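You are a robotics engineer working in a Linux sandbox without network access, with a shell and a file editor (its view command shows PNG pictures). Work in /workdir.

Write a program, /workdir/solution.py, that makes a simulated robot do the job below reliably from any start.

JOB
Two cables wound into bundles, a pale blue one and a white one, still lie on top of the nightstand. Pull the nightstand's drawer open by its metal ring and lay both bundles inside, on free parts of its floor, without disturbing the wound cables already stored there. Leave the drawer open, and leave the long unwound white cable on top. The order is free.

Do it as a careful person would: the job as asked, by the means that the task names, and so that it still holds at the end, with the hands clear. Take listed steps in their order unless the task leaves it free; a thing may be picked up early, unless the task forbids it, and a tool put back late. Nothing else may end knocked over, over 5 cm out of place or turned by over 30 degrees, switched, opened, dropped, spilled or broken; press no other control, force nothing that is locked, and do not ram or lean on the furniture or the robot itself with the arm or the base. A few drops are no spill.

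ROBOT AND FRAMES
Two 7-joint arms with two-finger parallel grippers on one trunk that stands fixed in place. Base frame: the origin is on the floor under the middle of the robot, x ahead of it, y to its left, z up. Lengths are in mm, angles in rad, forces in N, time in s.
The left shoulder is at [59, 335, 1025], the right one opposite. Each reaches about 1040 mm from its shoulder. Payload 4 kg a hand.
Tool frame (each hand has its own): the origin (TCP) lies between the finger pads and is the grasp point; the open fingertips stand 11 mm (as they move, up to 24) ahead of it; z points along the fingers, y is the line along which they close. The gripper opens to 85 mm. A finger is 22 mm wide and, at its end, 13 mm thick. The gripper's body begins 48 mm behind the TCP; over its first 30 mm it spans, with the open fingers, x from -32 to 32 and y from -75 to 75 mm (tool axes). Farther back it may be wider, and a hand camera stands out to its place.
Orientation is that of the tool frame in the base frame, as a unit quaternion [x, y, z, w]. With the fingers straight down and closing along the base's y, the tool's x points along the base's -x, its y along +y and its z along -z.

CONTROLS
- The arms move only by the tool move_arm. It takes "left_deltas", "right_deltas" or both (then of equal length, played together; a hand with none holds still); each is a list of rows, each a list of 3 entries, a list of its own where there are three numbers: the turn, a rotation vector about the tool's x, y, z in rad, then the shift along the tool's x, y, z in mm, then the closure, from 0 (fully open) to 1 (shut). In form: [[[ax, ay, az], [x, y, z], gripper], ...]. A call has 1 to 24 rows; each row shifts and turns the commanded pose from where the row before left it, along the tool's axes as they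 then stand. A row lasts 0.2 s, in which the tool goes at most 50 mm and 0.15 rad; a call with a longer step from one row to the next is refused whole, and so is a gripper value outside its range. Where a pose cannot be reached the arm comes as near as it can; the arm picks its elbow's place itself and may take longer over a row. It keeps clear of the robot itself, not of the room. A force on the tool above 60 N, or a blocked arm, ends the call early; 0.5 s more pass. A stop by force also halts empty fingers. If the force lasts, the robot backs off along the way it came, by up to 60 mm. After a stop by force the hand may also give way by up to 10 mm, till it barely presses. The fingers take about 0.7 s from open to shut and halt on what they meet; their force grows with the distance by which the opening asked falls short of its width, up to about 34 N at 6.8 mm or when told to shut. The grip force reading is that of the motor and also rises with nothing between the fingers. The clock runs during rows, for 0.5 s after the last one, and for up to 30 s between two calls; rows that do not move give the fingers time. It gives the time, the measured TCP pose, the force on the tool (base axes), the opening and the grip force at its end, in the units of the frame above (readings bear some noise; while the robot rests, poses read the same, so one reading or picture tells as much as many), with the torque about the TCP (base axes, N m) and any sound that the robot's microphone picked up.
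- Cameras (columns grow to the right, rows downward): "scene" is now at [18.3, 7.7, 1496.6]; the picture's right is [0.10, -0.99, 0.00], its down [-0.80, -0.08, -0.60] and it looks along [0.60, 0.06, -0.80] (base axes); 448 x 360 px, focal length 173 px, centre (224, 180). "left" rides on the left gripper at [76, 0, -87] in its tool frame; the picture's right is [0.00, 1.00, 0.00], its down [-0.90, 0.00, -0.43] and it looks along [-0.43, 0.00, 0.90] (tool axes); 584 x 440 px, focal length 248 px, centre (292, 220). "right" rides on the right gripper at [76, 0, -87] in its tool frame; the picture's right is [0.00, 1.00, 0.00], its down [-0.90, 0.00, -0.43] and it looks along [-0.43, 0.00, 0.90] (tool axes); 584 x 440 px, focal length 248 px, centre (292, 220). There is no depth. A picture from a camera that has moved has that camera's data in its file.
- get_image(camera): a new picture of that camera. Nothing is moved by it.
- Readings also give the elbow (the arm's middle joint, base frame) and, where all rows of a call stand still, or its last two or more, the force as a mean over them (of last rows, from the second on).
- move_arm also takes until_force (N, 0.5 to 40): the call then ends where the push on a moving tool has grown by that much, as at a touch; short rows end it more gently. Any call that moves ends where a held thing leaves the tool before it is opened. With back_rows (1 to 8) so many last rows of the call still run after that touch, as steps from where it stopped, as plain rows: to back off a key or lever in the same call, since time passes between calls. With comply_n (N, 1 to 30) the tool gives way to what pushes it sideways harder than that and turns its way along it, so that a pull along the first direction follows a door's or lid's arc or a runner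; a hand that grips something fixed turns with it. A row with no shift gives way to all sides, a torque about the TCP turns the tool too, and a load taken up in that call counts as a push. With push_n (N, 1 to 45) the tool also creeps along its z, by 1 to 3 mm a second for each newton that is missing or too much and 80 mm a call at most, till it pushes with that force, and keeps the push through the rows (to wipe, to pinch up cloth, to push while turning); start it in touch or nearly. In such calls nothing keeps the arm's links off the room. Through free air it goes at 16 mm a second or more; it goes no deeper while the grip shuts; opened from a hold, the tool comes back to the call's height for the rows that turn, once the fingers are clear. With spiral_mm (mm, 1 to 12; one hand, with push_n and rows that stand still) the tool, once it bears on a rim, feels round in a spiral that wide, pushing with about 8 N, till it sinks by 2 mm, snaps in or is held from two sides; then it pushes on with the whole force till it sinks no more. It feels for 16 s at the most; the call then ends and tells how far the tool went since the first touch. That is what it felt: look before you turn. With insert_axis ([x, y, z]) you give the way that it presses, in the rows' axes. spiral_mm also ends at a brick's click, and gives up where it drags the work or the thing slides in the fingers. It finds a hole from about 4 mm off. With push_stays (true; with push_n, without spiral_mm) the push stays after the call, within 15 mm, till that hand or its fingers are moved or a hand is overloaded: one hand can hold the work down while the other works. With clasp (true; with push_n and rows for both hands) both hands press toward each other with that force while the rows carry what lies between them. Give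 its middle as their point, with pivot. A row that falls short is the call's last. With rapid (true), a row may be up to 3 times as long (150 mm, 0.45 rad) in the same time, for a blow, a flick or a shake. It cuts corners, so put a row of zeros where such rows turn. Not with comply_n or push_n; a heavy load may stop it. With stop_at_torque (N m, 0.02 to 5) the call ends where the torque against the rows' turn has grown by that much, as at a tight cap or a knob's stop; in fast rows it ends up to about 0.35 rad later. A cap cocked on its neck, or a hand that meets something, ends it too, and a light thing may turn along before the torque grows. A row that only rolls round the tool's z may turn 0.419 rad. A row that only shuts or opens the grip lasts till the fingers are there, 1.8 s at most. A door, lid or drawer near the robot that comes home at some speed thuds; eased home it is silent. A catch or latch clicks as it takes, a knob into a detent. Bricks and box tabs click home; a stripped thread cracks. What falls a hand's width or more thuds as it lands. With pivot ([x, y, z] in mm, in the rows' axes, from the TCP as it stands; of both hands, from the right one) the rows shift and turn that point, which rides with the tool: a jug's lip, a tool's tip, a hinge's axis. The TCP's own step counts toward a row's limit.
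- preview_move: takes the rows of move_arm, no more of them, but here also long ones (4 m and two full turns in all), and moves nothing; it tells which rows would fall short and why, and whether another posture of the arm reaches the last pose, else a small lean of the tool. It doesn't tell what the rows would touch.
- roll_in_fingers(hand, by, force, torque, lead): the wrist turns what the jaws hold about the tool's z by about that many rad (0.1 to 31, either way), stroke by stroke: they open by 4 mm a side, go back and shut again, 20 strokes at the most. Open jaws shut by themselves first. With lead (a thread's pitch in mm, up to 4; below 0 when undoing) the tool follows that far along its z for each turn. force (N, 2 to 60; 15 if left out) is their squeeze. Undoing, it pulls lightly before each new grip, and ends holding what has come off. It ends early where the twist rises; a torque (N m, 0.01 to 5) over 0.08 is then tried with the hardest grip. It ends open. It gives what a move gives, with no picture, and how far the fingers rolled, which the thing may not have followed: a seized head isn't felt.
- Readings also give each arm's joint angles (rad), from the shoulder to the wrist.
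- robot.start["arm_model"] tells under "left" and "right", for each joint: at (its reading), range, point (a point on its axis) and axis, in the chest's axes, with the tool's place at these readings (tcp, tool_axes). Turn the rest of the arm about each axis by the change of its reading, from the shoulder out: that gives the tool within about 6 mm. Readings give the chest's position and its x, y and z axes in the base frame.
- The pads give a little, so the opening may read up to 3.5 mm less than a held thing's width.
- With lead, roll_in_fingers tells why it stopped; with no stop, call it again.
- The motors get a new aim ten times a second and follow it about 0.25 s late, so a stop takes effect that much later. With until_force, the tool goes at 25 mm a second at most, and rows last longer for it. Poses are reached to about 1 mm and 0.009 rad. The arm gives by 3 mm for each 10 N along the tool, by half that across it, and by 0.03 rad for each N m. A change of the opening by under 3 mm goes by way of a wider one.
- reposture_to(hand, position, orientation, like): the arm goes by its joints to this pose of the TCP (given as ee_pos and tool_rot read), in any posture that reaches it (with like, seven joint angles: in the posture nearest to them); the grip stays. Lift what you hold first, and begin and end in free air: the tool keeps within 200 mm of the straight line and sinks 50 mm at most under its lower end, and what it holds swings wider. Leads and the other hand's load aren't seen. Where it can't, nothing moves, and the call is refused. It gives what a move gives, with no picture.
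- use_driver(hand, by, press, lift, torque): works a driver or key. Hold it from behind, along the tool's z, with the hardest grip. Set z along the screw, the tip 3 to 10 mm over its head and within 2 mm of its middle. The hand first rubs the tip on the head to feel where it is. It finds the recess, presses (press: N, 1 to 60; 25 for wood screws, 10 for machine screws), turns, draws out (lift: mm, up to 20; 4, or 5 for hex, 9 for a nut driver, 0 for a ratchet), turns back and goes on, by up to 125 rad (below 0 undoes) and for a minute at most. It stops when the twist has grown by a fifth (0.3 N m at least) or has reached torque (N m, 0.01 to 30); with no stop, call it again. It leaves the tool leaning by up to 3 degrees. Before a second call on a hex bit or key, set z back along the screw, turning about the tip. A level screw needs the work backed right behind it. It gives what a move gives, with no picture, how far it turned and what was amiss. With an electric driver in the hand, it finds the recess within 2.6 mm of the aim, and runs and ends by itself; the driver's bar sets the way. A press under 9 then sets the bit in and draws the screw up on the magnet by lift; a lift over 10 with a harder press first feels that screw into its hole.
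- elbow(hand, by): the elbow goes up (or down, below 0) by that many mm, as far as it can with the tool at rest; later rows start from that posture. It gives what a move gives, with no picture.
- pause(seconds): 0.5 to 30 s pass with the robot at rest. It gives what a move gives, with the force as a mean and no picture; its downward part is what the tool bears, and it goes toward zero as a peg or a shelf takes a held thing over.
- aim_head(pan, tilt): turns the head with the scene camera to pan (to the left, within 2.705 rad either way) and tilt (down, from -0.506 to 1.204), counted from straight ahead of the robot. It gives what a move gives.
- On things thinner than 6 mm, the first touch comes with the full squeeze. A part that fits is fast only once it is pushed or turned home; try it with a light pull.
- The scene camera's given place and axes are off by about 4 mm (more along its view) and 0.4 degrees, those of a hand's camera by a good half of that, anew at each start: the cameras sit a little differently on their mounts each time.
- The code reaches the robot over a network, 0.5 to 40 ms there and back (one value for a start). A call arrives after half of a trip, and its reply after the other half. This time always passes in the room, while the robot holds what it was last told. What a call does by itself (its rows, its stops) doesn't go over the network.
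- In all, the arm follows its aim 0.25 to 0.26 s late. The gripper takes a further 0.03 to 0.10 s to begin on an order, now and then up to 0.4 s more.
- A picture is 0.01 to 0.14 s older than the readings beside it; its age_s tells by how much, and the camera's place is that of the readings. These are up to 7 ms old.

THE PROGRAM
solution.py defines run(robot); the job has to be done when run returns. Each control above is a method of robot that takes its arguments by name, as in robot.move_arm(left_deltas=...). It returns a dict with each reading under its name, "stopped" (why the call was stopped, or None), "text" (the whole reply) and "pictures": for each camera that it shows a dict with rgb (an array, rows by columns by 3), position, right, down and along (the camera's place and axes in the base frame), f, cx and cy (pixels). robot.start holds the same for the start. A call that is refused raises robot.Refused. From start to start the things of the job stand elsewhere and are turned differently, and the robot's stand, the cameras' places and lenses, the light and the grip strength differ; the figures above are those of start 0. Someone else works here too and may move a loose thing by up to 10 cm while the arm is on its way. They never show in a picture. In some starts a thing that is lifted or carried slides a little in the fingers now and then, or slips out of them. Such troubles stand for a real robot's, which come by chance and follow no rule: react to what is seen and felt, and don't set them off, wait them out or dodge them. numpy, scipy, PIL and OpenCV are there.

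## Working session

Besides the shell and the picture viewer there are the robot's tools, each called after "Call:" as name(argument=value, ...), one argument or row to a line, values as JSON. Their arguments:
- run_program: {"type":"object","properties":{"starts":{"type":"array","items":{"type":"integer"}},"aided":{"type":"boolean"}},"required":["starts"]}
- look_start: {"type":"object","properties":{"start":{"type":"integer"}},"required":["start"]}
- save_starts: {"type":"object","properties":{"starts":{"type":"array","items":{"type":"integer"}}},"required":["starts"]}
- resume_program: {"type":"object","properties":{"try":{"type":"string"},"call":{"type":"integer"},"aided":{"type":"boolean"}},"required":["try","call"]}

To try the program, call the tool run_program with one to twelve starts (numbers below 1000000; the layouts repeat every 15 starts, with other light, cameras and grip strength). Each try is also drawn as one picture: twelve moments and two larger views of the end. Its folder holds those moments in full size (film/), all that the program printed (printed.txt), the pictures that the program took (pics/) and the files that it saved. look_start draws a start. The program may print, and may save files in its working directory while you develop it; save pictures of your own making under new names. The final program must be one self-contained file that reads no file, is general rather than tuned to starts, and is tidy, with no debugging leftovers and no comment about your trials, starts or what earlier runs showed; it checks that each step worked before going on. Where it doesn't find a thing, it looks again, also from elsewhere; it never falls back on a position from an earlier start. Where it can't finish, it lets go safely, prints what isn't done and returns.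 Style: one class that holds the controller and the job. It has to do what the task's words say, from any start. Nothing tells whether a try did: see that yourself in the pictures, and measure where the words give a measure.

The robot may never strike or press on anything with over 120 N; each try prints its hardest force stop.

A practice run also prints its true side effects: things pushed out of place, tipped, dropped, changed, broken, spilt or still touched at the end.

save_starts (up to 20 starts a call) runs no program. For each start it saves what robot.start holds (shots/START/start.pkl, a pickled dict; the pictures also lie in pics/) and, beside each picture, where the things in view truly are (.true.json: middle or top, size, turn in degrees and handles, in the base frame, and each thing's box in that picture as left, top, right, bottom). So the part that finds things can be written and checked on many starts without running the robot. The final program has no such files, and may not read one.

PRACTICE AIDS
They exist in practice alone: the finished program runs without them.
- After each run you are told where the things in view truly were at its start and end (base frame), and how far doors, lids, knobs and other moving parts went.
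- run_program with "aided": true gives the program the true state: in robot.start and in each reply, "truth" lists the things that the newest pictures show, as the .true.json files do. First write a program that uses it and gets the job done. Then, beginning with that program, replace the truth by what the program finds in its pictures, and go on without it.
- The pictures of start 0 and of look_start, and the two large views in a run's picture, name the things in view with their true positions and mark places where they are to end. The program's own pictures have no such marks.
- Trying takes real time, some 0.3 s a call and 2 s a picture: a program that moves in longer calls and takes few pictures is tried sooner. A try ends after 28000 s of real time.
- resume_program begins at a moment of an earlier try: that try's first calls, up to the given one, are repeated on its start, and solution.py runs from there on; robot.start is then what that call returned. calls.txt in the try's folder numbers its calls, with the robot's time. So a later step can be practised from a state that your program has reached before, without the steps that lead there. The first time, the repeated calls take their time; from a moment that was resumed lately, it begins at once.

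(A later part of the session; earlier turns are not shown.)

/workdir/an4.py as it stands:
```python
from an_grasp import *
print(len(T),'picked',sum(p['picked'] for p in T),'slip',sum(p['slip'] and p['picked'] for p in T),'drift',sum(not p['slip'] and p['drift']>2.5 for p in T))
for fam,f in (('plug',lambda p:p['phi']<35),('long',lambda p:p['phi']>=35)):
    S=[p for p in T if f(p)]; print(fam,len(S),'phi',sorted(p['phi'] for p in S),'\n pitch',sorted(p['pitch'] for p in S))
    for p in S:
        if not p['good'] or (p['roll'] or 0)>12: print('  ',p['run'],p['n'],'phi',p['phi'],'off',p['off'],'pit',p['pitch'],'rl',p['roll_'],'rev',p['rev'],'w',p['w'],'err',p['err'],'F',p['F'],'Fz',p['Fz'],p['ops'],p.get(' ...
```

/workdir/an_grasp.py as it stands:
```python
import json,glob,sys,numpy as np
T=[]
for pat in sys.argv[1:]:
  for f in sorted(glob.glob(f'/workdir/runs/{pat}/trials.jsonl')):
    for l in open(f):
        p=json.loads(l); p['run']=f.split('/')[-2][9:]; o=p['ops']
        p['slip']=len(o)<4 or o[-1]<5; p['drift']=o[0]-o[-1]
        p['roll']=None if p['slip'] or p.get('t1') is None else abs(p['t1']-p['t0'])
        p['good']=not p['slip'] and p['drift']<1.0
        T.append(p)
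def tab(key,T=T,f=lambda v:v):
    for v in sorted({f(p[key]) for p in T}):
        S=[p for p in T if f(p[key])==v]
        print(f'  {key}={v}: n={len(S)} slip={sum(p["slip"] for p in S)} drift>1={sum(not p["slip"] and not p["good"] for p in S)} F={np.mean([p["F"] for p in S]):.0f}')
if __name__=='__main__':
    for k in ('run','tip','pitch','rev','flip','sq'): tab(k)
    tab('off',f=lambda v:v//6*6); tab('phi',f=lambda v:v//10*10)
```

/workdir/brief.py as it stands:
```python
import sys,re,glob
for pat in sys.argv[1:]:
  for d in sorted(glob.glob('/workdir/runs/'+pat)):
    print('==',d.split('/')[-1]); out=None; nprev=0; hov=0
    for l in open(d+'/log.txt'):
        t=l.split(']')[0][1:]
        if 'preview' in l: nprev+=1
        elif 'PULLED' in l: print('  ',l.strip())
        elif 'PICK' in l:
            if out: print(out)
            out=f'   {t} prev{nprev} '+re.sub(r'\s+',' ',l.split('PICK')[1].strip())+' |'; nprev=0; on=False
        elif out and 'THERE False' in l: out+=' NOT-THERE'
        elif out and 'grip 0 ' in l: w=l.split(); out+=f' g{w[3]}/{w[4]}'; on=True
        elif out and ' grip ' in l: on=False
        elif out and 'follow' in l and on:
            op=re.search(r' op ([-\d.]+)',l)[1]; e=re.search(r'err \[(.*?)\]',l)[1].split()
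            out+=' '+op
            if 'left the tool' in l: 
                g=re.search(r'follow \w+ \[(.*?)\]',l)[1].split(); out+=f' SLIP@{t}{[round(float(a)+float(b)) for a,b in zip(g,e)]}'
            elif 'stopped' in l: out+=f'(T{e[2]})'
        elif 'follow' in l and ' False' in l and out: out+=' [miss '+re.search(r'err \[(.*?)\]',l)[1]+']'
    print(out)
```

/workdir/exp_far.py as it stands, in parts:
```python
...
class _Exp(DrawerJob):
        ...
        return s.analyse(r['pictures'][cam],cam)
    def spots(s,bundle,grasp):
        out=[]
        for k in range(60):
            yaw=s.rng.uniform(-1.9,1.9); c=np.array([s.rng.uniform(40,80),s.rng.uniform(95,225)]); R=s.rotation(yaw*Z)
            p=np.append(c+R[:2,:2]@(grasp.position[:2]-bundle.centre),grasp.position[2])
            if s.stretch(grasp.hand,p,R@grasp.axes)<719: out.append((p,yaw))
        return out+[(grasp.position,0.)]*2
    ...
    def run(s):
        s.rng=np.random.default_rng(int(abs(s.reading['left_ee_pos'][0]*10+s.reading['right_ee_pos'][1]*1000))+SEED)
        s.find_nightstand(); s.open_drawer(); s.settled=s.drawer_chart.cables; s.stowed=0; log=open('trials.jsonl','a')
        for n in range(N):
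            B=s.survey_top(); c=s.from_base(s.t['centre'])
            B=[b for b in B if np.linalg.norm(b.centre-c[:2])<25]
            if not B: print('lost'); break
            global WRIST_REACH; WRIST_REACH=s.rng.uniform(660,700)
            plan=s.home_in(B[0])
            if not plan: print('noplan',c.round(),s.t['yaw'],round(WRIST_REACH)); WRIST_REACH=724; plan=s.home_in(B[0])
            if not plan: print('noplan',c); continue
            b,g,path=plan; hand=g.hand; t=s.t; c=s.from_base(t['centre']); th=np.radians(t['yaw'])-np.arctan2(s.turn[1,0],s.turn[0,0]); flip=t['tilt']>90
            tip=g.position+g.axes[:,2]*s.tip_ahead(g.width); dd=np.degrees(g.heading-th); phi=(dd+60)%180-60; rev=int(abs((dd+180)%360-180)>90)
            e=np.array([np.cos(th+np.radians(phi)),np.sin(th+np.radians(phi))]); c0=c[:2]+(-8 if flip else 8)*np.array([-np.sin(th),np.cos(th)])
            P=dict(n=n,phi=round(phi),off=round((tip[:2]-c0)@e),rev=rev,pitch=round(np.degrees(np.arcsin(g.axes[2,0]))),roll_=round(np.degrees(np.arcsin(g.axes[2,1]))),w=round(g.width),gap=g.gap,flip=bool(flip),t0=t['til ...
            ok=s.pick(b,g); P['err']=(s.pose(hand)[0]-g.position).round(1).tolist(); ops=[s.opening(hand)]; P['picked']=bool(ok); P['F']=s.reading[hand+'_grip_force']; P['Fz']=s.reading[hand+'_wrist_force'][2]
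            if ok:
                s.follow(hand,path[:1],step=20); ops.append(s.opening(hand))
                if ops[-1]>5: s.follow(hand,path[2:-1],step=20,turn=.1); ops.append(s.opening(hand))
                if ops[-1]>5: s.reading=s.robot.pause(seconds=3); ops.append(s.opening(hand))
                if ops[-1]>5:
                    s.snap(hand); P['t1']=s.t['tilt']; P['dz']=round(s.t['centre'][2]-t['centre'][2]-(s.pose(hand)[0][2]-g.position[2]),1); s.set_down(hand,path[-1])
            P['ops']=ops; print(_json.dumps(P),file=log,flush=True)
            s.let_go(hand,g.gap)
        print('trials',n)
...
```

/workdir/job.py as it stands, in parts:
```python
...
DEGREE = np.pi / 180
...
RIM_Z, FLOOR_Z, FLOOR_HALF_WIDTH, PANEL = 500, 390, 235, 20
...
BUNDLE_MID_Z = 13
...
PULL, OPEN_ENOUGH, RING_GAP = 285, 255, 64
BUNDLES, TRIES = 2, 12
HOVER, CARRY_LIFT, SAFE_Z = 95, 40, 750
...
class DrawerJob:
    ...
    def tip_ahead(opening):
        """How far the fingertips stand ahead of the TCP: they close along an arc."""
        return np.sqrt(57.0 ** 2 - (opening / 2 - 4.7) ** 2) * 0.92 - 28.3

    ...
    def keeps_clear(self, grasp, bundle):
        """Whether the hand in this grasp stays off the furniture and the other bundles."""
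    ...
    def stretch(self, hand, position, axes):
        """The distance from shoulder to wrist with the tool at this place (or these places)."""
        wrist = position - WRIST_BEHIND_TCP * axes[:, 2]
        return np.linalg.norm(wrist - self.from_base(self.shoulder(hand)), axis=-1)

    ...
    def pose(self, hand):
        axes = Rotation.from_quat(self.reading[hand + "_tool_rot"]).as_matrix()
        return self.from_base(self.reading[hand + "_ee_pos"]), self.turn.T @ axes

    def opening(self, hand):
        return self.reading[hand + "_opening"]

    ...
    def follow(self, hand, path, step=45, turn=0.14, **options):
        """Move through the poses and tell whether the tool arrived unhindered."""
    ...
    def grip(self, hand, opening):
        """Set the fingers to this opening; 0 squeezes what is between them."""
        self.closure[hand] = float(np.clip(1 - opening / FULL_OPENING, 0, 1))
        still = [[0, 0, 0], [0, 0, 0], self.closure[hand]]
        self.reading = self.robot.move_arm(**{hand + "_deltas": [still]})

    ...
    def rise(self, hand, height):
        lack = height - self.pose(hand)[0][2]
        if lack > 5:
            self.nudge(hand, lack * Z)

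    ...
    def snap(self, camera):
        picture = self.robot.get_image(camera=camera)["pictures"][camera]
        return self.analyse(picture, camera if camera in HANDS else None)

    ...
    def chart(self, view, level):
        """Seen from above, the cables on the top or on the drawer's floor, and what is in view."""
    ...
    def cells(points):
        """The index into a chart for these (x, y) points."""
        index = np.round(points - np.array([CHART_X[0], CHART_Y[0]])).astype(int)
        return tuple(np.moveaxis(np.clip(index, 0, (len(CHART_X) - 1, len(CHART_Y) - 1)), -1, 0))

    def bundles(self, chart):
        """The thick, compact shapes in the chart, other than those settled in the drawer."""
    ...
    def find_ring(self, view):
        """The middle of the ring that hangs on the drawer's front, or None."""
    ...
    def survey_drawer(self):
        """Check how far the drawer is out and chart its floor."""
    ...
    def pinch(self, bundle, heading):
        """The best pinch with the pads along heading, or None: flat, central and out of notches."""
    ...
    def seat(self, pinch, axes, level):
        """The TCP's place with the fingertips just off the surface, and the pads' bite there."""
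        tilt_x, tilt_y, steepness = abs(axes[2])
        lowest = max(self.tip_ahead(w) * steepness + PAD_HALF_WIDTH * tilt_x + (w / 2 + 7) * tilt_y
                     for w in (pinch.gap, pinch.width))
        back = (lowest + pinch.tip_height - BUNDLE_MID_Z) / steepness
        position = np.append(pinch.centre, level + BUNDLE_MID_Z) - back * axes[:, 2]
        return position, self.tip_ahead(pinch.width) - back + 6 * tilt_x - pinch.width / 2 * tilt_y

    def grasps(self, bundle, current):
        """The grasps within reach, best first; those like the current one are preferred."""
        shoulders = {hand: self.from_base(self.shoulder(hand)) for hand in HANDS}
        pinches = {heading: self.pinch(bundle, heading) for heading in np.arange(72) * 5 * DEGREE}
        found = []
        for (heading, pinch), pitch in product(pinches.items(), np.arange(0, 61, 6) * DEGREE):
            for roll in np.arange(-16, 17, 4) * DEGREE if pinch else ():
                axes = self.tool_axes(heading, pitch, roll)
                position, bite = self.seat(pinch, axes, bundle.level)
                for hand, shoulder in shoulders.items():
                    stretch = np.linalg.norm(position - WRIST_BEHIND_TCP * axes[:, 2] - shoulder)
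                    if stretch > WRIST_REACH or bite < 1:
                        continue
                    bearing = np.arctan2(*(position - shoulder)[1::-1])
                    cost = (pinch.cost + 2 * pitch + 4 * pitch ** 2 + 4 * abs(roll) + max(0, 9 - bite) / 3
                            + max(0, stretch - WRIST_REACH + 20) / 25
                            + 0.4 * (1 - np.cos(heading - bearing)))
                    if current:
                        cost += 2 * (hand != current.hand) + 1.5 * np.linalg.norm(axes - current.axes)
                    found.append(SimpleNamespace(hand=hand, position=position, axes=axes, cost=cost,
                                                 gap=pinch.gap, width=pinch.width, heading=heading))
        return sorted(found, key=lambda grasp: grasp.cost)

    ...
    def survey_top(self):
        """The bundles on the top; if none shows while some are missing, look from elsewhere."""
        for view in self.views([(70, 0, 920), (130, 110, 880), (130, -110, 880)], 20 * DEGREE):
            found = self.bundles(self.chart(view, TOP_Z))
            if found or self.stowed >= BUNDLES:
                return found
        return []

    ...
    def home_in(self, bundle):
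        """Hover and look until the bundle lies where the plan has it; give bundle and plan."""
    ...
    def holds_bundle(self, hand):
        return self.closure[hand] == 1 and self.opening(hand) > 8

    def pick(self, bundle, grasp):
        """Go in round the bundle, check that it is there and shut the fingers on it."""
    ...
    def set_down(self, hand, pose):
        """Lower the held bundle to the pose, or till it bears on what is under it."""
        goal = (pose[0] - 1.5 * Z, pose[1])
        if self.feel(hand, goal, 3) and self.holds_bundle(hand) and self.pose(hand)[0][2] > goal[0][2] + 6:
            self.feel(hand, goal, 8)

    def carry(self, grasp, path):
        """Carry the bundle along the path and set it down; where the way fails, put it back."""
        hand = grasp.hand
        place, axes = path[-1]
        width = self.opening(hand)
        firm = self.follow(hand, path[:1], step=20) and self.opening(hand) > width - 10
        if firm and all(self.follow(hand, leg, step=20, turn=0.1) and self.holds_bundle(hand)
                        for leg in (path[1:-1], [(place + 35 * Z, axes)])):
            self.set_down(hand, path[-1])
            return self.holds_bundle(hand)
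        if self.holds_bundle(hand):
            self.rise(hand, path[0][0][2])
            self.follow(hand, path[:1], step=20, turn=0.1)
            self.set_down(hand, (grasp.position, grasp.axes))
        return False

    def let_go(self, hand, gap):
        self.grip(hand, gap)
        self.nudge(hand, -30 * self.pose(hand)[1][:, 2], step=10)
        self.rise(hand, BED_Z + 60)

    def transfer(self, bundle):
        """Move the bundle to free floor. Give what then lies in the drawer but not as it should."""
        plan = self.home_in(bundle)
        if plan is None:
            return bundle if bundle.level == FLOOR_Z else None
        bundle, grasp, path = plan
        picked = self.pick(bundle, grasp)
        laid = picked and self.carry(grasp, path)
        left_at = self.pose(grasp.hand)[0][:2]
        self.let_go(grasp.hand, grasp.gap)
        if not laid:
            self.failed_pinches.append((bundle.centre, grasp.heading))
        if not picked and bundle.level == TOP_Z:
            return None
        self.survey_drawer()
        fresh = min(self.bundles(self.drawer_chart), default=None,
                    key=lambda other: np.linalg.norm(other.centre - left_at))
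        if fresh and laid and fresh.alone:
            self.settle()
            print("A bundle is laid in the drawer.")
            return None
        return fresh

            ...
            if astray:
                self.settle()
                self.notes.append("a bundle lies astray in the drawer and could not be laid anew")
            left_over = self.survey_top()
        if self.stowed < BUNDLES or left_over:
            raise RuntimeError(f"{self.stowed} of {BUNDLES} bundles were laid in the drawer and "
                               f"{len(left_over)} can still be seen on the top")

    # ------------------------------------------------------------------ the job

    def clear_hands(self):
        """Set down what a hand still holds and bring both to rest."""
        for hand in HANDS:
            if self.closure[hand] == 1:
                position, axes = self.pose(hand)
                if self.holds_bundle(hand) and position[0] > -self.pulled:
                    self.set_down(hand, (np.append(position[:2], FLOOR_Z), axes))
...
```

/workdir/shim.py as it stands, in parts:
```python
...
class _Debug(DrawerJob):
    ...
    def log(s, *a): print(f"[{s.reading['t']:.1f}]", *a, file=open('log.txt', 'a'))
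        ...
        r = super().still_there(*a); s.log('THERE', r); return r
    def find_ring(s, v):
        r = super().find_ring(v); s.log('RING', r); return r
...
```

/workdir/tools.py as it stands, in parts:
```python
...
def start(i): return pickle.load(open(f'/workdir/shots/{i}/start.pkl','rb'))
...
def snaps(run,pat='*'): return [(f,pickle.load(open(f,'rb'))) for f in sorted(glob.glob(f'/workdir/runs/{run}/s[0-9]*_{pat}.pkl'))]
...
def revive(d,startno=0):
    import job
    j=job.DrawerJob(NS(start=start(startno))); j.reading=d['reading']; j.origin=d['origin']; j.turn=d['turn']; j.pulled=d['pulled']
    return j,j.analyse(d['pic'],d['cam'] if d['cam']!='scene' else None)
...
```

```bash
cd /workdir && python - <<'E'
s=open('job.py').read()
s=s.replace('''        return position, self.tip_ahead(pinch.width) - back + 6 * tilt_x - pinch.width / 2 * tilt_y
''','''        flat_part = max(0, pinch.width / 2 - BUNDLE_MID_Z)
        return position, self.tip_ahead(pinch.width) - back + 6 * tilt_x - flat_part * tilt_y
''')
s=s.replace("np.arange(-16, 17, 4) * DEGREE","np.arange(-24, 25, 4) * DEGREE")
open('job.py','w').write(s)
s=open('exp_far.py').read()
s=s.replace("-74)<1","-96)<2").replace("s.rng.uniform(40,80),s.rng.uniform(95,225)","s.rng.uniform(55,100),s.rng.uniform(-190,-80)").replace("(-8 if flip else 8)","0").replace("uniform(660,700)","uniform(675,715)").replace("uniform(-1.9,1.9)","uniform(-1.3,1.3)")
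open('exp_white.py','w').write(s)
s=open('an4.py').read()
s+='''
print(sorted((p['pitch'],p['roll_'],p['phi']) for p in T if p['good'] and (abs(p['roll_'])>10 or p['pitch']>40)))
'''
open('an4.py','w').write(s)
E
cat job.py exp_white.py > solution.py; python - <<'E'
import sys; sys.path.insert(0,'/workdir')
from tools import *
import job
for run,n in (('020_start214',214),):
    j,v=revive(snaps(run,'home_in')[-1][1],n%15); b=j.bundles(j.chart(v,520))[0]
    for g in j.grasps(b,None)[:4]: print('   ',g.hand,round(np.degrees(g.heading)),'pitch',round(np.degrees(np.arcsin(g.axes[2,0]))),'roll',round(np.degrees(np.arcsin(g.axes[2,1]))),'w',round(g.width),'gap',g.gap,round(g.cost,1),j.keeps_clear(g,b),round(j.stretch(g.hand,g.position,g.axes)))
E
```

```text
    right 295 pitch 6 roll -20 w 27 gap 52 9.9 True 724
    right 295 pitch 0 roll -24 w 27 gap 52 9.9 True 708
    right 115 pitch 0 roll 24 w 27 gap 52 10.0 True 708
    right 295 pitch 5 roll -24 w 27 gap 52 10.2 True 704
```

Call:
run_program(
  starts=[214,3,102],
  aided=true,
)

```text
start 214: the program ran to its end; ended at 722 s after 532 calls; force stops 0; side effects: none; picture: runs/021_start214/film.png
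truly, at the start (base frame, mm): nightstand drawer middle [900.0, 0.0, 419.0], slid to 0.0 (shut 0.0, open 300.0); wound cable middle [772.0, 77.0, 529.0], turned -156.0 degrees; wound cable middle [834.0, -105.0, 534.0], turned -68.0 degrees; handset middle [564.0, -577.0, 606.0], turned -90.0 degrees
truly, at the end (base frame, mm): nightstand drawer middle [618.0, 0.0, 419.0], slid to 282.2 (shut 0.0, open 300.0); wound cable middle [772.0, 77.0, 529.0], turned -156.0 degrees; nightstand drawer top [598.0, 0.0, 390.0], turned -90.0 degrees; wound cable middle [800.0, -162.0, 534.0], turned 56.0 degrees; wide plug middle [933.0, -132.0, 524.0], turned -171.0 degrees; small plug middle [818.0, 3.0, 523.0], turned 123.0 degrees; wound cable middle [656.0, -203.0, 403.0], turned -89.0 degrees; wound cable middle [639.0, -122.0, 399.0], turned -90.0 degrees; wound cable middle [659.0, -10.0, 400.0], turned -90.0 degrees; charging cable middle [1000.0, 29.0, 523.0]; wound cable middle [558.0, -165.0, 401.0], turned -90.0 degrees; telephone line middle [869.0, -479.0, 544.0]; wound cable middle [523.0, -180.0, 401.0], turned -90.0 degrees; wound cable middle [488.0, -116.0, 401.0], turned -90.0 degrees; telephone line bundle middle [1103.0, -337.0, 495.0], turned -107.0 degrees; room light switch middle [1141.0, 6.0, 787.0], turned to 4.5 degrees (shut -4.0, open 4.0)
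truly, parts that move: nightstand drawer slides from 0 (shut) to 300 (open) mm: 0 at the start, 0 to 282.2 on the way, 282.2 at the end; one key slides from 0 (shut) to 2 (open) mm: -0 at the start, -0 to -0 on the way, -0 at the end; room light switch turns from -4 (shut) to 4 (open) degrees: 4.5 at the start, 4.5 to 4.5 on the way, 4.5 at the end; nightstand drawer ring turns from 0 (shut) to 100 (open) degrees: 0 at the start, 0 to 62 on the way, 0.2 at the end; hall light switch turns from -4 (shut) to 4 (open) degrees: 4.5 at the start, 4.5 to 4.5 on the way, 4.5 at the end; please clean switch turns from -4 (shut) to 4 (open) degrees: -4.5 at the start, -4.5 to -4.5 on the way, -4.5 at the end; do not disturb switch turns from -4 (shut) to 4 (open) degrees: -4.5 at the start, -4.5 to -4.5 on the way, -4.5 at the end
The drawer is open by 286 mm.
trials 23

start 3: the program ran to its end; ended at 706 s after 530 calls; force stops 0; side effects: none; picture: runs/021_start3/film.png
truly, at the start (base frame, mm): nightstand drawer middle [900.0, -50.0, 419.0], slid to 0.0 (shut 0.0, open 300.0); wound cable middle [751.0, 171.0, 529.0], turned -116.0 degrees; wound cable middle [855.0, -143.0, 534.0], turned -35.0 degrees; handset middle [564.0, -627.0, 606.0], turned -90.0 degrees; small plug middle [818.0, -47.0, 523.0], turned 123.0 degrees
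truly, at the end (base frame, mm): nightstand drawer middle [615.0, -50.0, 419.0], slid to 284.7 (shut 0.0, open 300.0); wound cable middle [751.0, 171.0, 529.0], turned -116.0 degrees; nightstand drawer top [595.0, -50.0, 390.0], turned -90.0 degrees; wound cable middle [818.0, -191.0, 534.0], turned 10.0 degrees; wide plug middle [933.0, -182.0, 524.0], turned -171.0 degrees; small plug middle [818.0, -47.0, 523.0], turned 123.0 degrees; wound cable middle [636.0, -172.0, 399.0], turned -90.0 degrees; wound cable middle [654.0, -253.0, 403.0], turned -89.0 degrees; charging cable middle [1000.0, -21.0, 523.0]; wound cable middle [657.0, -60.0, 400.0], turned -90.0 degrees; wound cable middle [555.0, -215.0, 401.0], turned -90.0 degrees; telephone line middle [869.0, -529.0, 544.0]; wound cable middle [521.0, -230.0, 401.0], turned -90.0 degrees; telephone line bundle middle [1103.0, -387.0, 495.0], turned -107.0 degrees; room light switch middle [1141.0, -44.0, 787.0], turned to 4.5 degrees (shut -4.0, open 4.0); hall light switch middle [1141.0, -14.0, 787.0], turned to 4.5 degrees (shut -4.0, open 4.0)
truly, parts that move: nightstand drawer slides from 0 (shut) to 300 (open) mm: 0 at the start, 0 to 284.7 on the way, 284.7 at the end; nightstand drawer ring turns from 0 (shut) to 100 (open) degrees: 0 at the start, 0 to 53.9 on the way, 0.3 at the end; room light switch turns from -4 (shut) to 4 (open) degrees: 4.5 at the start, 4.5 to 4.5 on the way, 4.5 at the end; hall light switch turns from -4 (shut) to 4 (open) degrees: 4.5 at the start, 4.5 to 4.5 on the way, 4.5 at the end; please clean switch turns from -4 (shut) to 4 (open) degrees: -4.5 at the start, -4.5 to -4.5 on the way, -4.5 at the end; do not disturb switch turns from -4 (shut) to 4 (open) degrees: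 -4.5 at the start, -4.5 to -4.5 on the way, -4.5 at the end
The drawer is open by 287 mm.
trials 23

start 102: the program ran to its end; ended at 722 s after 531 calls; force stops 0; side effects: none; picture: runs/021_start102/film.png
truly, at the start (base frame, mm): nightstand drawer middle [950.0, -49.0, 419.0], slid to 0.0 (shut 0.0, open 300.0); wound cable middle [805.0, 157.0, 529.0], turned -174.0 degrees; wound cable middle [815.0, -126.0, 534.0], turned -136.0 degrees
truly, at the end (base frame, mm): nightstand drawer middle [665.0, -49.0, 419.0], slid to 284.9 (shut 0.0, open 300.0); wound cable middle [805.0, 157.0, 529.0], turned -174.0 degrees; nightstand drawer top [645.0, -49.0, 390.0], turned -90.0 degrees; wound cable middle [820.0, -150.0, 534.0], turned -141.0 degrees; small plug middle [868.0, -46.0, 523.0], turned 123.0 degrees; wide plug middle [983.0, -182.0, 524.0], turned -171.0 degrees; wound cable middle [686.0, -172.0, 399.0], turned -90.0 degrees; wound cable middle [703.0, -253.0, 403.0], turned -89.0 degrees; wound cable middle [706.0, -60.0, 400.0], turned -90.0 degrees; charging cable middle [1050.0, -20.0, 523.0]; wound cable middle [605.0, -215.0, 401.0], turned -90.0 degrees; wound cable middle [571.0, -230.0, 401.0], turned -90.0 degrees; wound cable middle [535.0, -166.0, 401.0], turned -90.0 degrees; nightstand drawer ring middle [473.0, -49.0, 435.0], turned to -0.0 degrees (shut 0.0, open 100.0); room light switch middle [1191.0, -44.0, 787.0], turned to 4.5 degrees (shut -4.0, open 4.0); hall light switch middle [1191.0, -14.0, 787.0], turned to 4.5 degrees (shut -4.0, open 4.0)
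truly, parts that move: nightstand drawer slides from 0 (shut) to 300 (open) mm: 0 at the start, 0 to 284.9 on the way, 284.9 at the end; nightstand drawer ring turns from 0 (shut) to 100 (open) degrees: 0 at the start, 0 to 51.7 on the way, -0 at the end; room light switch turns from -4 (shut) to 4 (open) degrees: 4.5 at the start, 4.5 to 4.5 on the way, 4.5 at the end; hall light switch turns from -4 (shut) to 4 (open) degrees: 4.5 at the start, 4.5 to 4.5 on the way, 4.5 at the end; please clean switch turns from -4 (shut) to 4 (open) degrees: -4.5 at the start, -4.5 to -4.5 on the way, -4.5 at the end; do not disturb switch turns from -4 (shut) to 4 (open) degrees: -4.5 at the start, -4.5 to -4.5 on the way, -4.5 at the end
The drawer is open by 287 mm.
trials 23
```

```bash
cd /workdir && python an4.py '021*'
```

```text
72 picked 72 slip 0 drift 0
plug 72 phi [-2, -2, -2, -2, -1, 0, 0, 0, 0, 0, 0, 0, 0, 0, 0, 0, 0, 0, 0, 0, 0, 1, 1, 1, 1, 1, 1, 1, 1, 1, 1, 2, 2, 2, 2, 2, 2, 2, 2, 2, 2, 2, 2, 2, 3, 3, 3, 3, 3, 3, 3, 3, 3, 3, 3, 4, 4, 4, 4, 4, 4, 4, 4, 4, 4, 4, 5, 5, 5, 5, 6, 12] 
 pitch [11, 12, 12, 12, 12, 18, 18, 18, 18, 18, 18, 18, 18, 18, 18, 18, 18, 18, 18, 18, 18, 18, 18, 18, 24, 24, 24, 24, 24, 24, 24, 24, 24, 24, 24, 24, 24, 24, 24, 24, 24, 24, 24, 24, 24, 24, 24, 24, 24, 24, 24, 24, 24, 29, 30, 30, 30, 30, 30, 30, 30, 30, 30, 30, 30, 30, 35, 36, 36, 36, 36, 41]
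   102 11 phi 4 off -5 pit 36 rl -4 rev 1 w 27 err [1.6, 1.3, 1.4] F 35.8 Fz 2.6 [24.2, 23.0, 23.0, 23.0] 3 -4.8  9.6
   3 6 phi 0 off -1 pit 18 rl 0 rev 0 w 27 err [-1.1, 1.0, -0.2] F 41.6 Fz 0.2 [25.1, 25.1, 23.9, 23.9] 3 -0.0  5.2
long 0 phi [] 
 pitch []
[(11, -20, 12), (18, -12, 5), (29, 12, 6), (35, -12, 5), (41, -8, -2)]
```

```bash
cd /workdir && python - <<'E'
s=open('exp_white.py').read()
s=s.replace("uniform(675,715)","uniform(723,724)").replace("    def spots(s,","""    def grasps(s,b,c):
        want=s.want
        return [g for g in super().grasps(b,c) if abs(abs(np.degrees(np.arcsin(g.axes[2,1])))-want)<1]
    def spots(s,""").replace("            B=s.survey_top();","            s.want=(20,24)[n%2]; B=s.survey_top();").replace("uniform(-1.3,1.3)","uniform(-.5,.5)").replace("N=24","N=20")
open('exp_roll.py','w').write(s)
E
cat job.py exp_roll.py > solution.py
```

```text
(no output)
```

Call:
run_program(
  starts=[4,220,107],
  aided=true,
)

```text
start 4: the program ran to its end; ended at 593 s after 415 calls; force stops 0; side effects: none; picture: runs/022_start4/film.png
truly, at the start (base frame, mm): nightstand drawer middle [900.0, 0.0, 419.0], slid to 0.0 (shut 0.0, open 300.0); wound cable middle [772.0, 77.0, 529.0], turned -156.0 degrees; wound cable middle [834.0, -105.0, 534.0], turned -68.0 degrees; handset middle [564.0, -577.0, 606.0], turned -90.0 degrees; seven key middle [547.0, -634.0, 585.0], slid to -0.0 (shut 0.0, open 2.0); four key middle [571.0, -634.0, 585.0], slid to -0.0 (shut 0.0, open 2.0); star key middle [523.0, -634.0, 585.0], slid to -0.0 (shut 0.0, open 2.0); one key middle [595.0, -634.0, 585.0], slid to -0.0 (shut 0.0, open 2.0); telephone middle [565.0, -625.0, 571.0], turned -90.0 degrees
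truly, at the end (base frame, mm): nightstand drawer middle [617.0, 0.0, 419.0], slid to 283.2 (shut 0.0, open 300.0); wound cable middle [772.0, 77.0, 529.0], turned -156.0 degrees; nightstand drawer top [597.0, 0.0, 390.0], turned -90.0 degrees; wound cable middle [787.0, -139.0, 534.0], turned -92.0 degrees; small plug middle [818.0, 3.0, 523.0], turned 123.0 degrees; wide plug middle [933.0, -132.0, 524.0], turned -171.0 degrees; wound cable middle [638.0, -122.0, 399.0], turned -90.0 degrees; wound cable middle [655.0, -203.0, 403.0], turned -89.0 degrees; wound cable middle [658.0, -10.0, 400.0], turned -90.0 degrees; charging cable middle [1000.0, 29.0, 523.0]; wound cable middle [557.0, -165.0, 401.0], turned -90.0 degrees; wound cable middle [522.0, -180.0, 401.0], turned -90.0 degrees; wound cable middle [487.0, -116.0, 401.0], turned -90.0 degrees; telephone line middle [869.0, -479.0, 544.0]; telephone line middle [1127.0, -294.0, 517.0]; telephone line bundle middle [1103.0, -337.0, 495.0], turned -107.0 degrees
truly, parts that move: nightstand drawer slides from 0 (shut) to 300 (open) mm: 0 at the start, 0 to 283.2 on the way, 283.2 at the end; seven key slides from 0 (shut) to 2 (open) mm: -0 at the start, -0 to -0 on the way, -0 at the end; four key slides from 0 (shut) to 2 (open) mm: -0 at the start, -0 to -0 on the way, -0 at the end; star key slides from 0 (shut) to 2 (open) mm: -0 at the start, -0 to -0 on the way, -0 at the end; one key slides from 0 (shut) to 2 (open) mm: -0 at the start, -0 to -0 on the way, -0 at the end; five key slides from 0 (shut) to 2 (open) mm: -0 at the start, -0 to -0 on the way, -0 at the end; two key slides from 0 (shut) to 2 (open) mm: -0 at the start, -0 to -0 on the way, -0 at the end; three key slides from 0 (shut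) to 2 (open) mm: -0 at the start, -0 to -0 on the way, -0 at the end
The drawer is open by 285 mm.
noplan [  65. -156.  534.] -41.0 724
noplan [  64.60774346 -155.54262921  534.        ]
noplan [  64. -117.  534.] -49.0 723
noplan [  93. -181.  534.] -50.0 723
noplan [  92.69832982 -181.44473257  534.        ]
noplan [  65. -108.  534.] -65.0 723
noplan [  65.4401861  -107.53943099  534.        ]
trials 19

start 220: the program ran to its end; ended at 531 s after 389 calls; force stops 0; side effects: none; picture: runs/022_start220/film.png
truly, at the start (base frame, mm): nightstand drawer middle [850.0, 1.0, 419.0], slid to 0.0 (shut 0.0, open 300.0); wound cable middle [707.0, 149.0, 529.0], turned 134.0 degrees; wound cable middle [798.0, -88.0, 534.0], turned -71.0 degrees; handset middle [514.0, -577.0, 606.0], turned -90.0 degrees; telephone middle [515.0, -625.0, 571.0], turned -90.0 degrees; nightstand drawer ring middle [658.0, 1.0, 435.0], turned to 0.0 degrees (shut 0.0, open 100.0); small plug middle [768.0, 4.0, 523.0], turned 123.0 degrees
truly, at the end (base frame, mm): nightstand drawer middle [569.0, 1.0, 419.0], slid to 280.8 (shut 0.0, open 300.0); wound cable middle [707.0, 149.0, 529.0], turned 134.0 degrees; nightstand drawer top [549.0, 1.0, 390.0], turned -90.0 degrees; wound cable middle [761.0, -174.0, 534.0], turned -164.0 degrees; small plug middle [768.0, 4.0, 523.0], turned 123.0 degrees; wide plug middle [883.0, -132.0, 524.0], turned -171.0 degrees; charging cable middle [950.0, 30.0, 523.0]; do not disturb switch middle [1091.0, 123.0, 788.0], turned to -4.5 degrees (shut -4.0, open 4.0); wound cable middle [610.0, -10.0, 400.0], turned -90.0 degrees; wound cable middle [590.0, -122.0, 399.0], turned -90.0 degrees
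truly, parts that move: nightstand drawer slides from 0 (shut) to 300 (open) mm: 0 at the start, 0 to 280.8 on the way, 280.8 at the end; nightstand drawer ring turns from 0 (shut) to 100 (open) degrees: 0 at the start, 0 to 59.6 on the way, 0.3 at the end; room light switch turns from -4 (shut) to 4 (open) degrees: 4.5 at the start, 4.5 to 4.5 on the way, 4.5 at the end; please clean switch turns from -4 (shut) to 4 (open) degrees: -4.5 at the start, -4.5 to -4.5 on the way, -4.5 at the end; do not disturb switch turns from -4 (shut) to 4 (open) degrees: -4.5 at the start, -4.5 to -4.5 on the way, -4.5 at the end
The drawer is open by 285 mm.
noplan [  93. -157.  534.] -76.0 723
noplan [  92.96371908 -157.          534.        ]
noplan [  55. -157.  534.] -78.0 723
noplan [ 54. -87. 534.] -82.0 723
noplan [ 53.96371908 -87.         534.        ]
noplan [  76. -115.  534.] -157.0 723
noplan [  75.96371908 -115.          534.        ]
noplan [  91. -174.  534.] -164.0 724
noplan [  90.96371908 -174.          534.        ]
trials 19

start 107: the program ran to its end; ended at 599 s after 435 calls; force stops 0; side effects: none; picture: runs/022_start107/film.png
truly, at the start (base frame, mm): nightstand drawer middle [900.0, 0.0, 419.0], slid to 0.0 (shut 0.0, open 300.0); wound cable middle [775.0, 217.0, 529.0], turned 53.0 degrees; wound cable middle [766.0, -91.0, 534.0], turned -67.0 degrees; nightstand drawer ring middle [708.0, 0.0, 435.0], turned to 0.0 degrees (shut 0.0, open 100.0); small plug middle [818.0, 3.0, 523.0], turned 123.0 degrees
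truly, at the end (base frame, mm): nightstand drawer middle [620.0, 0.0, 419.0], slid to 280.0 (shut 0.0, open 300.0); wound cable middle [775.0, 217.0, 529.0], turned 53.0 degrees; nightstand drawer top [600.0, 0.0, 390.0], turned -90.0 degrees; wound cable middle [773.0, -163.0, 534.0], turned -95.0 degrees; wide plug middle [933.0, -132.0, 524.0], turned -171.0 degrees; small plug middle [818.0, 3.0, 523.0], turned 123.0 degrees; wound cable middle [658.0, -203.0, 403.0], turned -89.0 degrees; wound cable middle [641.0, -122.0, 399.0], turned -90.0 degrees; wound cable middle [661.0, -10.0, 400.0], turned -90.0 degrees; wound cable middle [560.0, -165.0, 401.0], turned -90.0 degrees; charging cable middle [1000.0, 29.0, 523.0]; wound cable middle [526.0, -180.0, 401.0], turned -90.0 degrees; telephone line middle [869.0, -479.0, 544.0]; wound cable middle [490.0, -116.0, 401.0], turned -90.0 degrees; telephone line middle [1127.0, -294.0, 517.0]; telephone line bundle middle [1103.0, -337.0, 495.0], turned -107.0 degrees
truly, parts that move: nightstand drawer slides from 0 (shut) to 300 (open) mm: 0 at the start, 0 to 280 on the way, 280 at the end; nightstand drawer ring turns from 0 (shut) to 100 (open) degrees: 0 at the start, 0 to 57.6 on the way, 0.3 at the end; room light switch turns from -4 (shut) to 4 (open) degrees: 4.5 at the start, 4.5 to 4.5 on the way, 4.5 at the end; hall light switch turns from -4 (shut) to 4 (open) degrees: 4.5 at the start, 4.5 to 4.5 on the way, 4.5 at the end; please clean switch turns from -4 (shut) to 4 (open) degrees: -4.5 at the start, -4.5 to -4.5 on the way, -4.5 at the end; night light switch turns from -4 (shut) to 4 (open) degrees: -4.5 at the start, -4.5 to -4.5 on the way, -4.5 at the end; do not disturb switch turns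 from -4 (shut) to 4 (open) degrees: -4.5 at the start, -4.5 to -4.5 on the way, -4.5 at the end
The drawer is open by 285 mm.
noplan [  66. -148.  534.] -67.0 723
noplan [  66.42346597 -148.38196492  534.        ]
trials 19
```

```bash
cd /workdir && python an4.py '022*'
```

```text
52 picked 52 slip 0 drift 0
plug 52 phi [-2, -1, -1, -1, 0, 0, 0, 0, 0, 0, 0, 0, 0, 1, 1, 1, 1, 1, 2, 2, 2, 2, 2, 2, 2, 2, 2, 3, 3, 3, 3, 3, 3, 4, 4, 4, 4, 5, 5, 5, 6, 6, 6, 7, 7, 7, 7, 7, 8, 8, 9, 10] 
 pitch [0, 0, 0, 0, 0, 0, 0, 0, 0, 0, 0, 0, 0, 0, 0, 0, 0, 0, 0, 0, 0, 0, 0, 0, 0, 0, 0, 0, 0, 0, 0, 0, 0, 0, 0, 0, 0, 0, 0, 0, 0, 0, 0, 0, 0, 6, 6, 6, 6, 6, 6, 6]
long 0 phi [] 
 pitch []
[(0, -24, 7), (0, -24, 9), (0, -20, 5), (0, -20, 5), (0, -20, 5), (0, -20, 6), (0, -20, 6), (0, -20, 6), (0, -20, 7), (0, -20, 7), (0, -20, 7), (0, -20, 7), (0, -20, 8), (0, -20, 10), (0, 20, -1), (0, 20, 0), (0, 20, 0), (0, 20, 0), (0, 20, 1), (0, 20, 2), (0, 20, 2), (0, 20, 2), (0, 20, 3), (0, 20, 4), (0, 20, 4), (0, 24, -2), (0, 24, -1), (0, 24, 0), (0, 24, 0), (0, 24, 0), (0, 24, 0), (0, 24, 0), (0, 24, 1), (0, 24, 1), (0, 24, 1), (0, 24, 1), (0, 24, 2), (0, 24, 2), (0, 24, 2), (0, 24, 2), (0, 24, 2), (0, 24, 3), (0, 24, 3), (0, 24, 3), (0, 24, 3), (6, -20, 8), (6, 20, -1), (6, 20, 0), (6, 20, 2), (6, 20, 3), (6, 20, 4), (6, 20, 4)]
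```

```bash
cd /workdir && python - <<'E'
s=open('job.py').read()
a=s.index('    def carry(self, grasp, path):'); b=s.index('    def let_go(')
s=s[:a]+'''    def still_free(self, hand, bundle, grasp, pose):
        """Whether a new picture shows bare floor where the pose lays the bundle."""
        turn = (pose[1] @ grasp.axes.T)[:2, :2]
        footprint = (bundle.points - grasp.position[:2]) @ turn.T + pose[0][:2]
        return self.chart(self.snap(hand), FLOOR_Z).cables[self.cells(footprint)].mean() < 0.1

    def carry(self, bundle, grasp, path):
        """Carry the bundle along the path and set it down; where that fails, put it back."""
        hand, width = grasp.hand, self.opening(grasp.hand)
        place, axes = path[-1]

        def take(poses):
            return self.follow(hand, poses, step=20, turn=0.1) and self.holds_bundle(hand)

        if (take(path[:1]) and self.opening(hand) > width - 10 and take(path[1:-1])
                and self.still_free(hand, bundle, grasp, path[-1]) and take([(place + 35 * Z, axes)])):
            self.set_down(hand, path[-1])
            return self.holds_bundle(hand)
        if self.holds_bundle(hand):
            self.rise(hand, path[0][0][2])
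            if take(path[:1]):
                self.set_down(hand, (grasp.position, grasp.axes))
        return False

'''+s[b:]
a=s.index('        picked = self.pick(bundle, grasp)'); b=s.index('        fresh = min(')
s=s[:a]+'''        picked = self.pick(bundle, grasp)
        laid = picked and self.carry(bundle, grasp, path)
        slipped = picked and not self.holds_bundle(grasp.hand)
        left_at = self.pose(grasp.hand)[0][:2]
        self.let_go(grasp.hand, grasp.gap)
        self.survey_drawer()
        if not laid:
            self.failed_pinches.append((bundle.centre, grasp.heading))
'''+s[b:]
open('job.py','w').write(s)
E
sed -n '/def transfer/,/def settle/p' job.py
```

```text
    def transfer(self, bundle):
        """Move the bundle to free floor. Give what then lies in the drawer but not as it should."""
        plan = self.home_in(bundle)
        if plan is None:
            return bundle if bundle.level == FLOOR_Z else None
        bundle, grasp, path = plan
        picked = self.pick(bundle, grasp)
        laid = picked and self.carry(bundle, grasp, path)
        slipped = picked and not self.holds_bundle(grasp.hand)
        left_at = self.pose(grasp.hand)[0][:2]
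        self.let_go(grasp.hand, grasp.gap)
        self.survey_drawer()
        if not laid:
            self.failed_pinches.append((bundle.centre, grasp.heading))
        fresh = min(self.bundles(self.drawer_chart), default=None,
                    key=lambda other: np.linalg.norm(other.centre - left_at))
        if fresh and laid and fresh.alone:
            self.settle()
            print("A bundle is laid in the drawer.")
            return None
        return fresh

    def settle(self):
```

```bash
cd /workdir && python - <<'E'
s=open('job.py').read()
a=s.index('    def transfer(self, bundle):'); b=s.index('    # ------------------------------------------------------------------ the job')
s=s[:a]+'''    def transfer(self, bundle):
        """Move the bundle to free floor and tell whether it is then seen to lie there by itself."""
        plan = self.home_in(bundle)
        if plan is None:
            return False
        bundle, grasp, path = plan
        laid = self.pick(bundle, grasp) and self.carry(bundle, grasp, path)
        self.let_go(grasp.hand, grasp.gap)
        self.survey_drawer()
        if not laid:
            self.failed_pinches.append((bundle.centre, grasp.heading))
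        return laid and any(fresh.alone and np.linalg.norm(fresh.centre - path[-1][0][:2]) < 60
                            for fresh in self.bundles(self.drawer_chart))

    def settle(self):
        """Count one more bundle as stowed; all that now lies in the drawer is to stay as it is."""
        self.stowed += 1
        self.settled = self.drawer_chart.cables

    def stow_bundles(self):
        """Lay the bundles from the top in the drawer, and lay anew one that has fallen into it."""
        self.settled = self.drawer_chart.cables
        failures = 0
        for attempts_left in range(TRIES, -1, -1):
            on_top = sorted(self.survey_top(), key=lambda bundle: -bundle.centre[1])
            astray = self.bundles(self.drawer_chart) if self.stowed + len(on_top) < BUNDLES else []
            if not astray:
                self.settled = self.drawer_chart.cables
            waiting = astray or on_top
            if not waiting or self.stowed == BUNDLES or not attempts_left:
                break
            if self.transfer(waiting[failures // 2 % len(waiting)]):
                print("A bundle is laid in the drawer.")
            elif astray and failures >= 4:
                self.notes.append("a bundle has fallen into the drawer and could not be laid anew")
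            else:
                failures += 1
                continue
            self.settle()
            failures = 0
        if self.stowed < BUNDLES or on_top:
            raise RuntimeError(f"{self.stowed} of {BUNDLES} bundles were laid in the drawer and "
                               f"{len(on_top)} can still be seen on the top")

'''+s[b:]
s=s.replace("BUNDLES, TRIES = 2, 12","BUNDLES, TRIES = 2, 16")
open('job.py','w').write(s)
s=open('shim.py').read()
s=s.replace("    def find_ring(s, v):","    def still_free(s, *a):\n        r = super().still_free(*a); s.log('FREE', r); return r\n    def find_ring(s, v):")
open('shim.py','w').write(s)
s=open('brief.py').read()
s=s.replace("        elif out and 'THERE False'","        elif 'STAGE' in l:\n            out=(out or '')+' <'+l.split('STAGE')[1].strip()+'>'; on=False\n        elif out and 'FREE False' in l: out+=' NOT-FREE'\n        elif out and 'THERE False'")
open('brief.py','w').write(s)
E
cat > exp_drop.py <<'E'

class _Stage(_Debug):
    drops=0
    def carry(s,bundle,grasp,path):
        if not hasattr(s,'rng'): s.rng=np.random.default_rng(int(abs(s.robot.start['left_ee_pos'][0]*10+s.robot.start['right_ee_pos'][1]*1000)))
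        if s.drops>=DROPS*(s.stowed+1): return super().carry(bundle,grasp,path)
        s.drops+=1; hand=grasp.hand
        s.follow(hand,path[:1],step=20,turn=.1)
        rows=s.rows(hand,path[1:-1],20,.1); k=int(s.rng.integers(2,len(rows)+1)); rows=(rows+[[[0,0,0],[0,0,0],1]]*4)[:k+2]
        for r in rows[k-1:]: r[2]=1-min(85,s.opening(hand)+14)/85
        for i in range(0,len(rows),24): s.reading=s.robot.move_arm(**{hand+'_deltas':rows[i:i+24]})
        s.grip(hand,0); s.log('STAGE drop at',s.pose(hand)[0].round(),s.opening(hand))
        if s.holds_bundle(hand): s.grip(hand,85); s.grip(hand,0)
        return False
DROPS=2
def run(robot): _Stage(robot).run()
E
cat job.py shim.py exp_drop.py > solution.py; python -c "import job"
```

```text
(no output)
```

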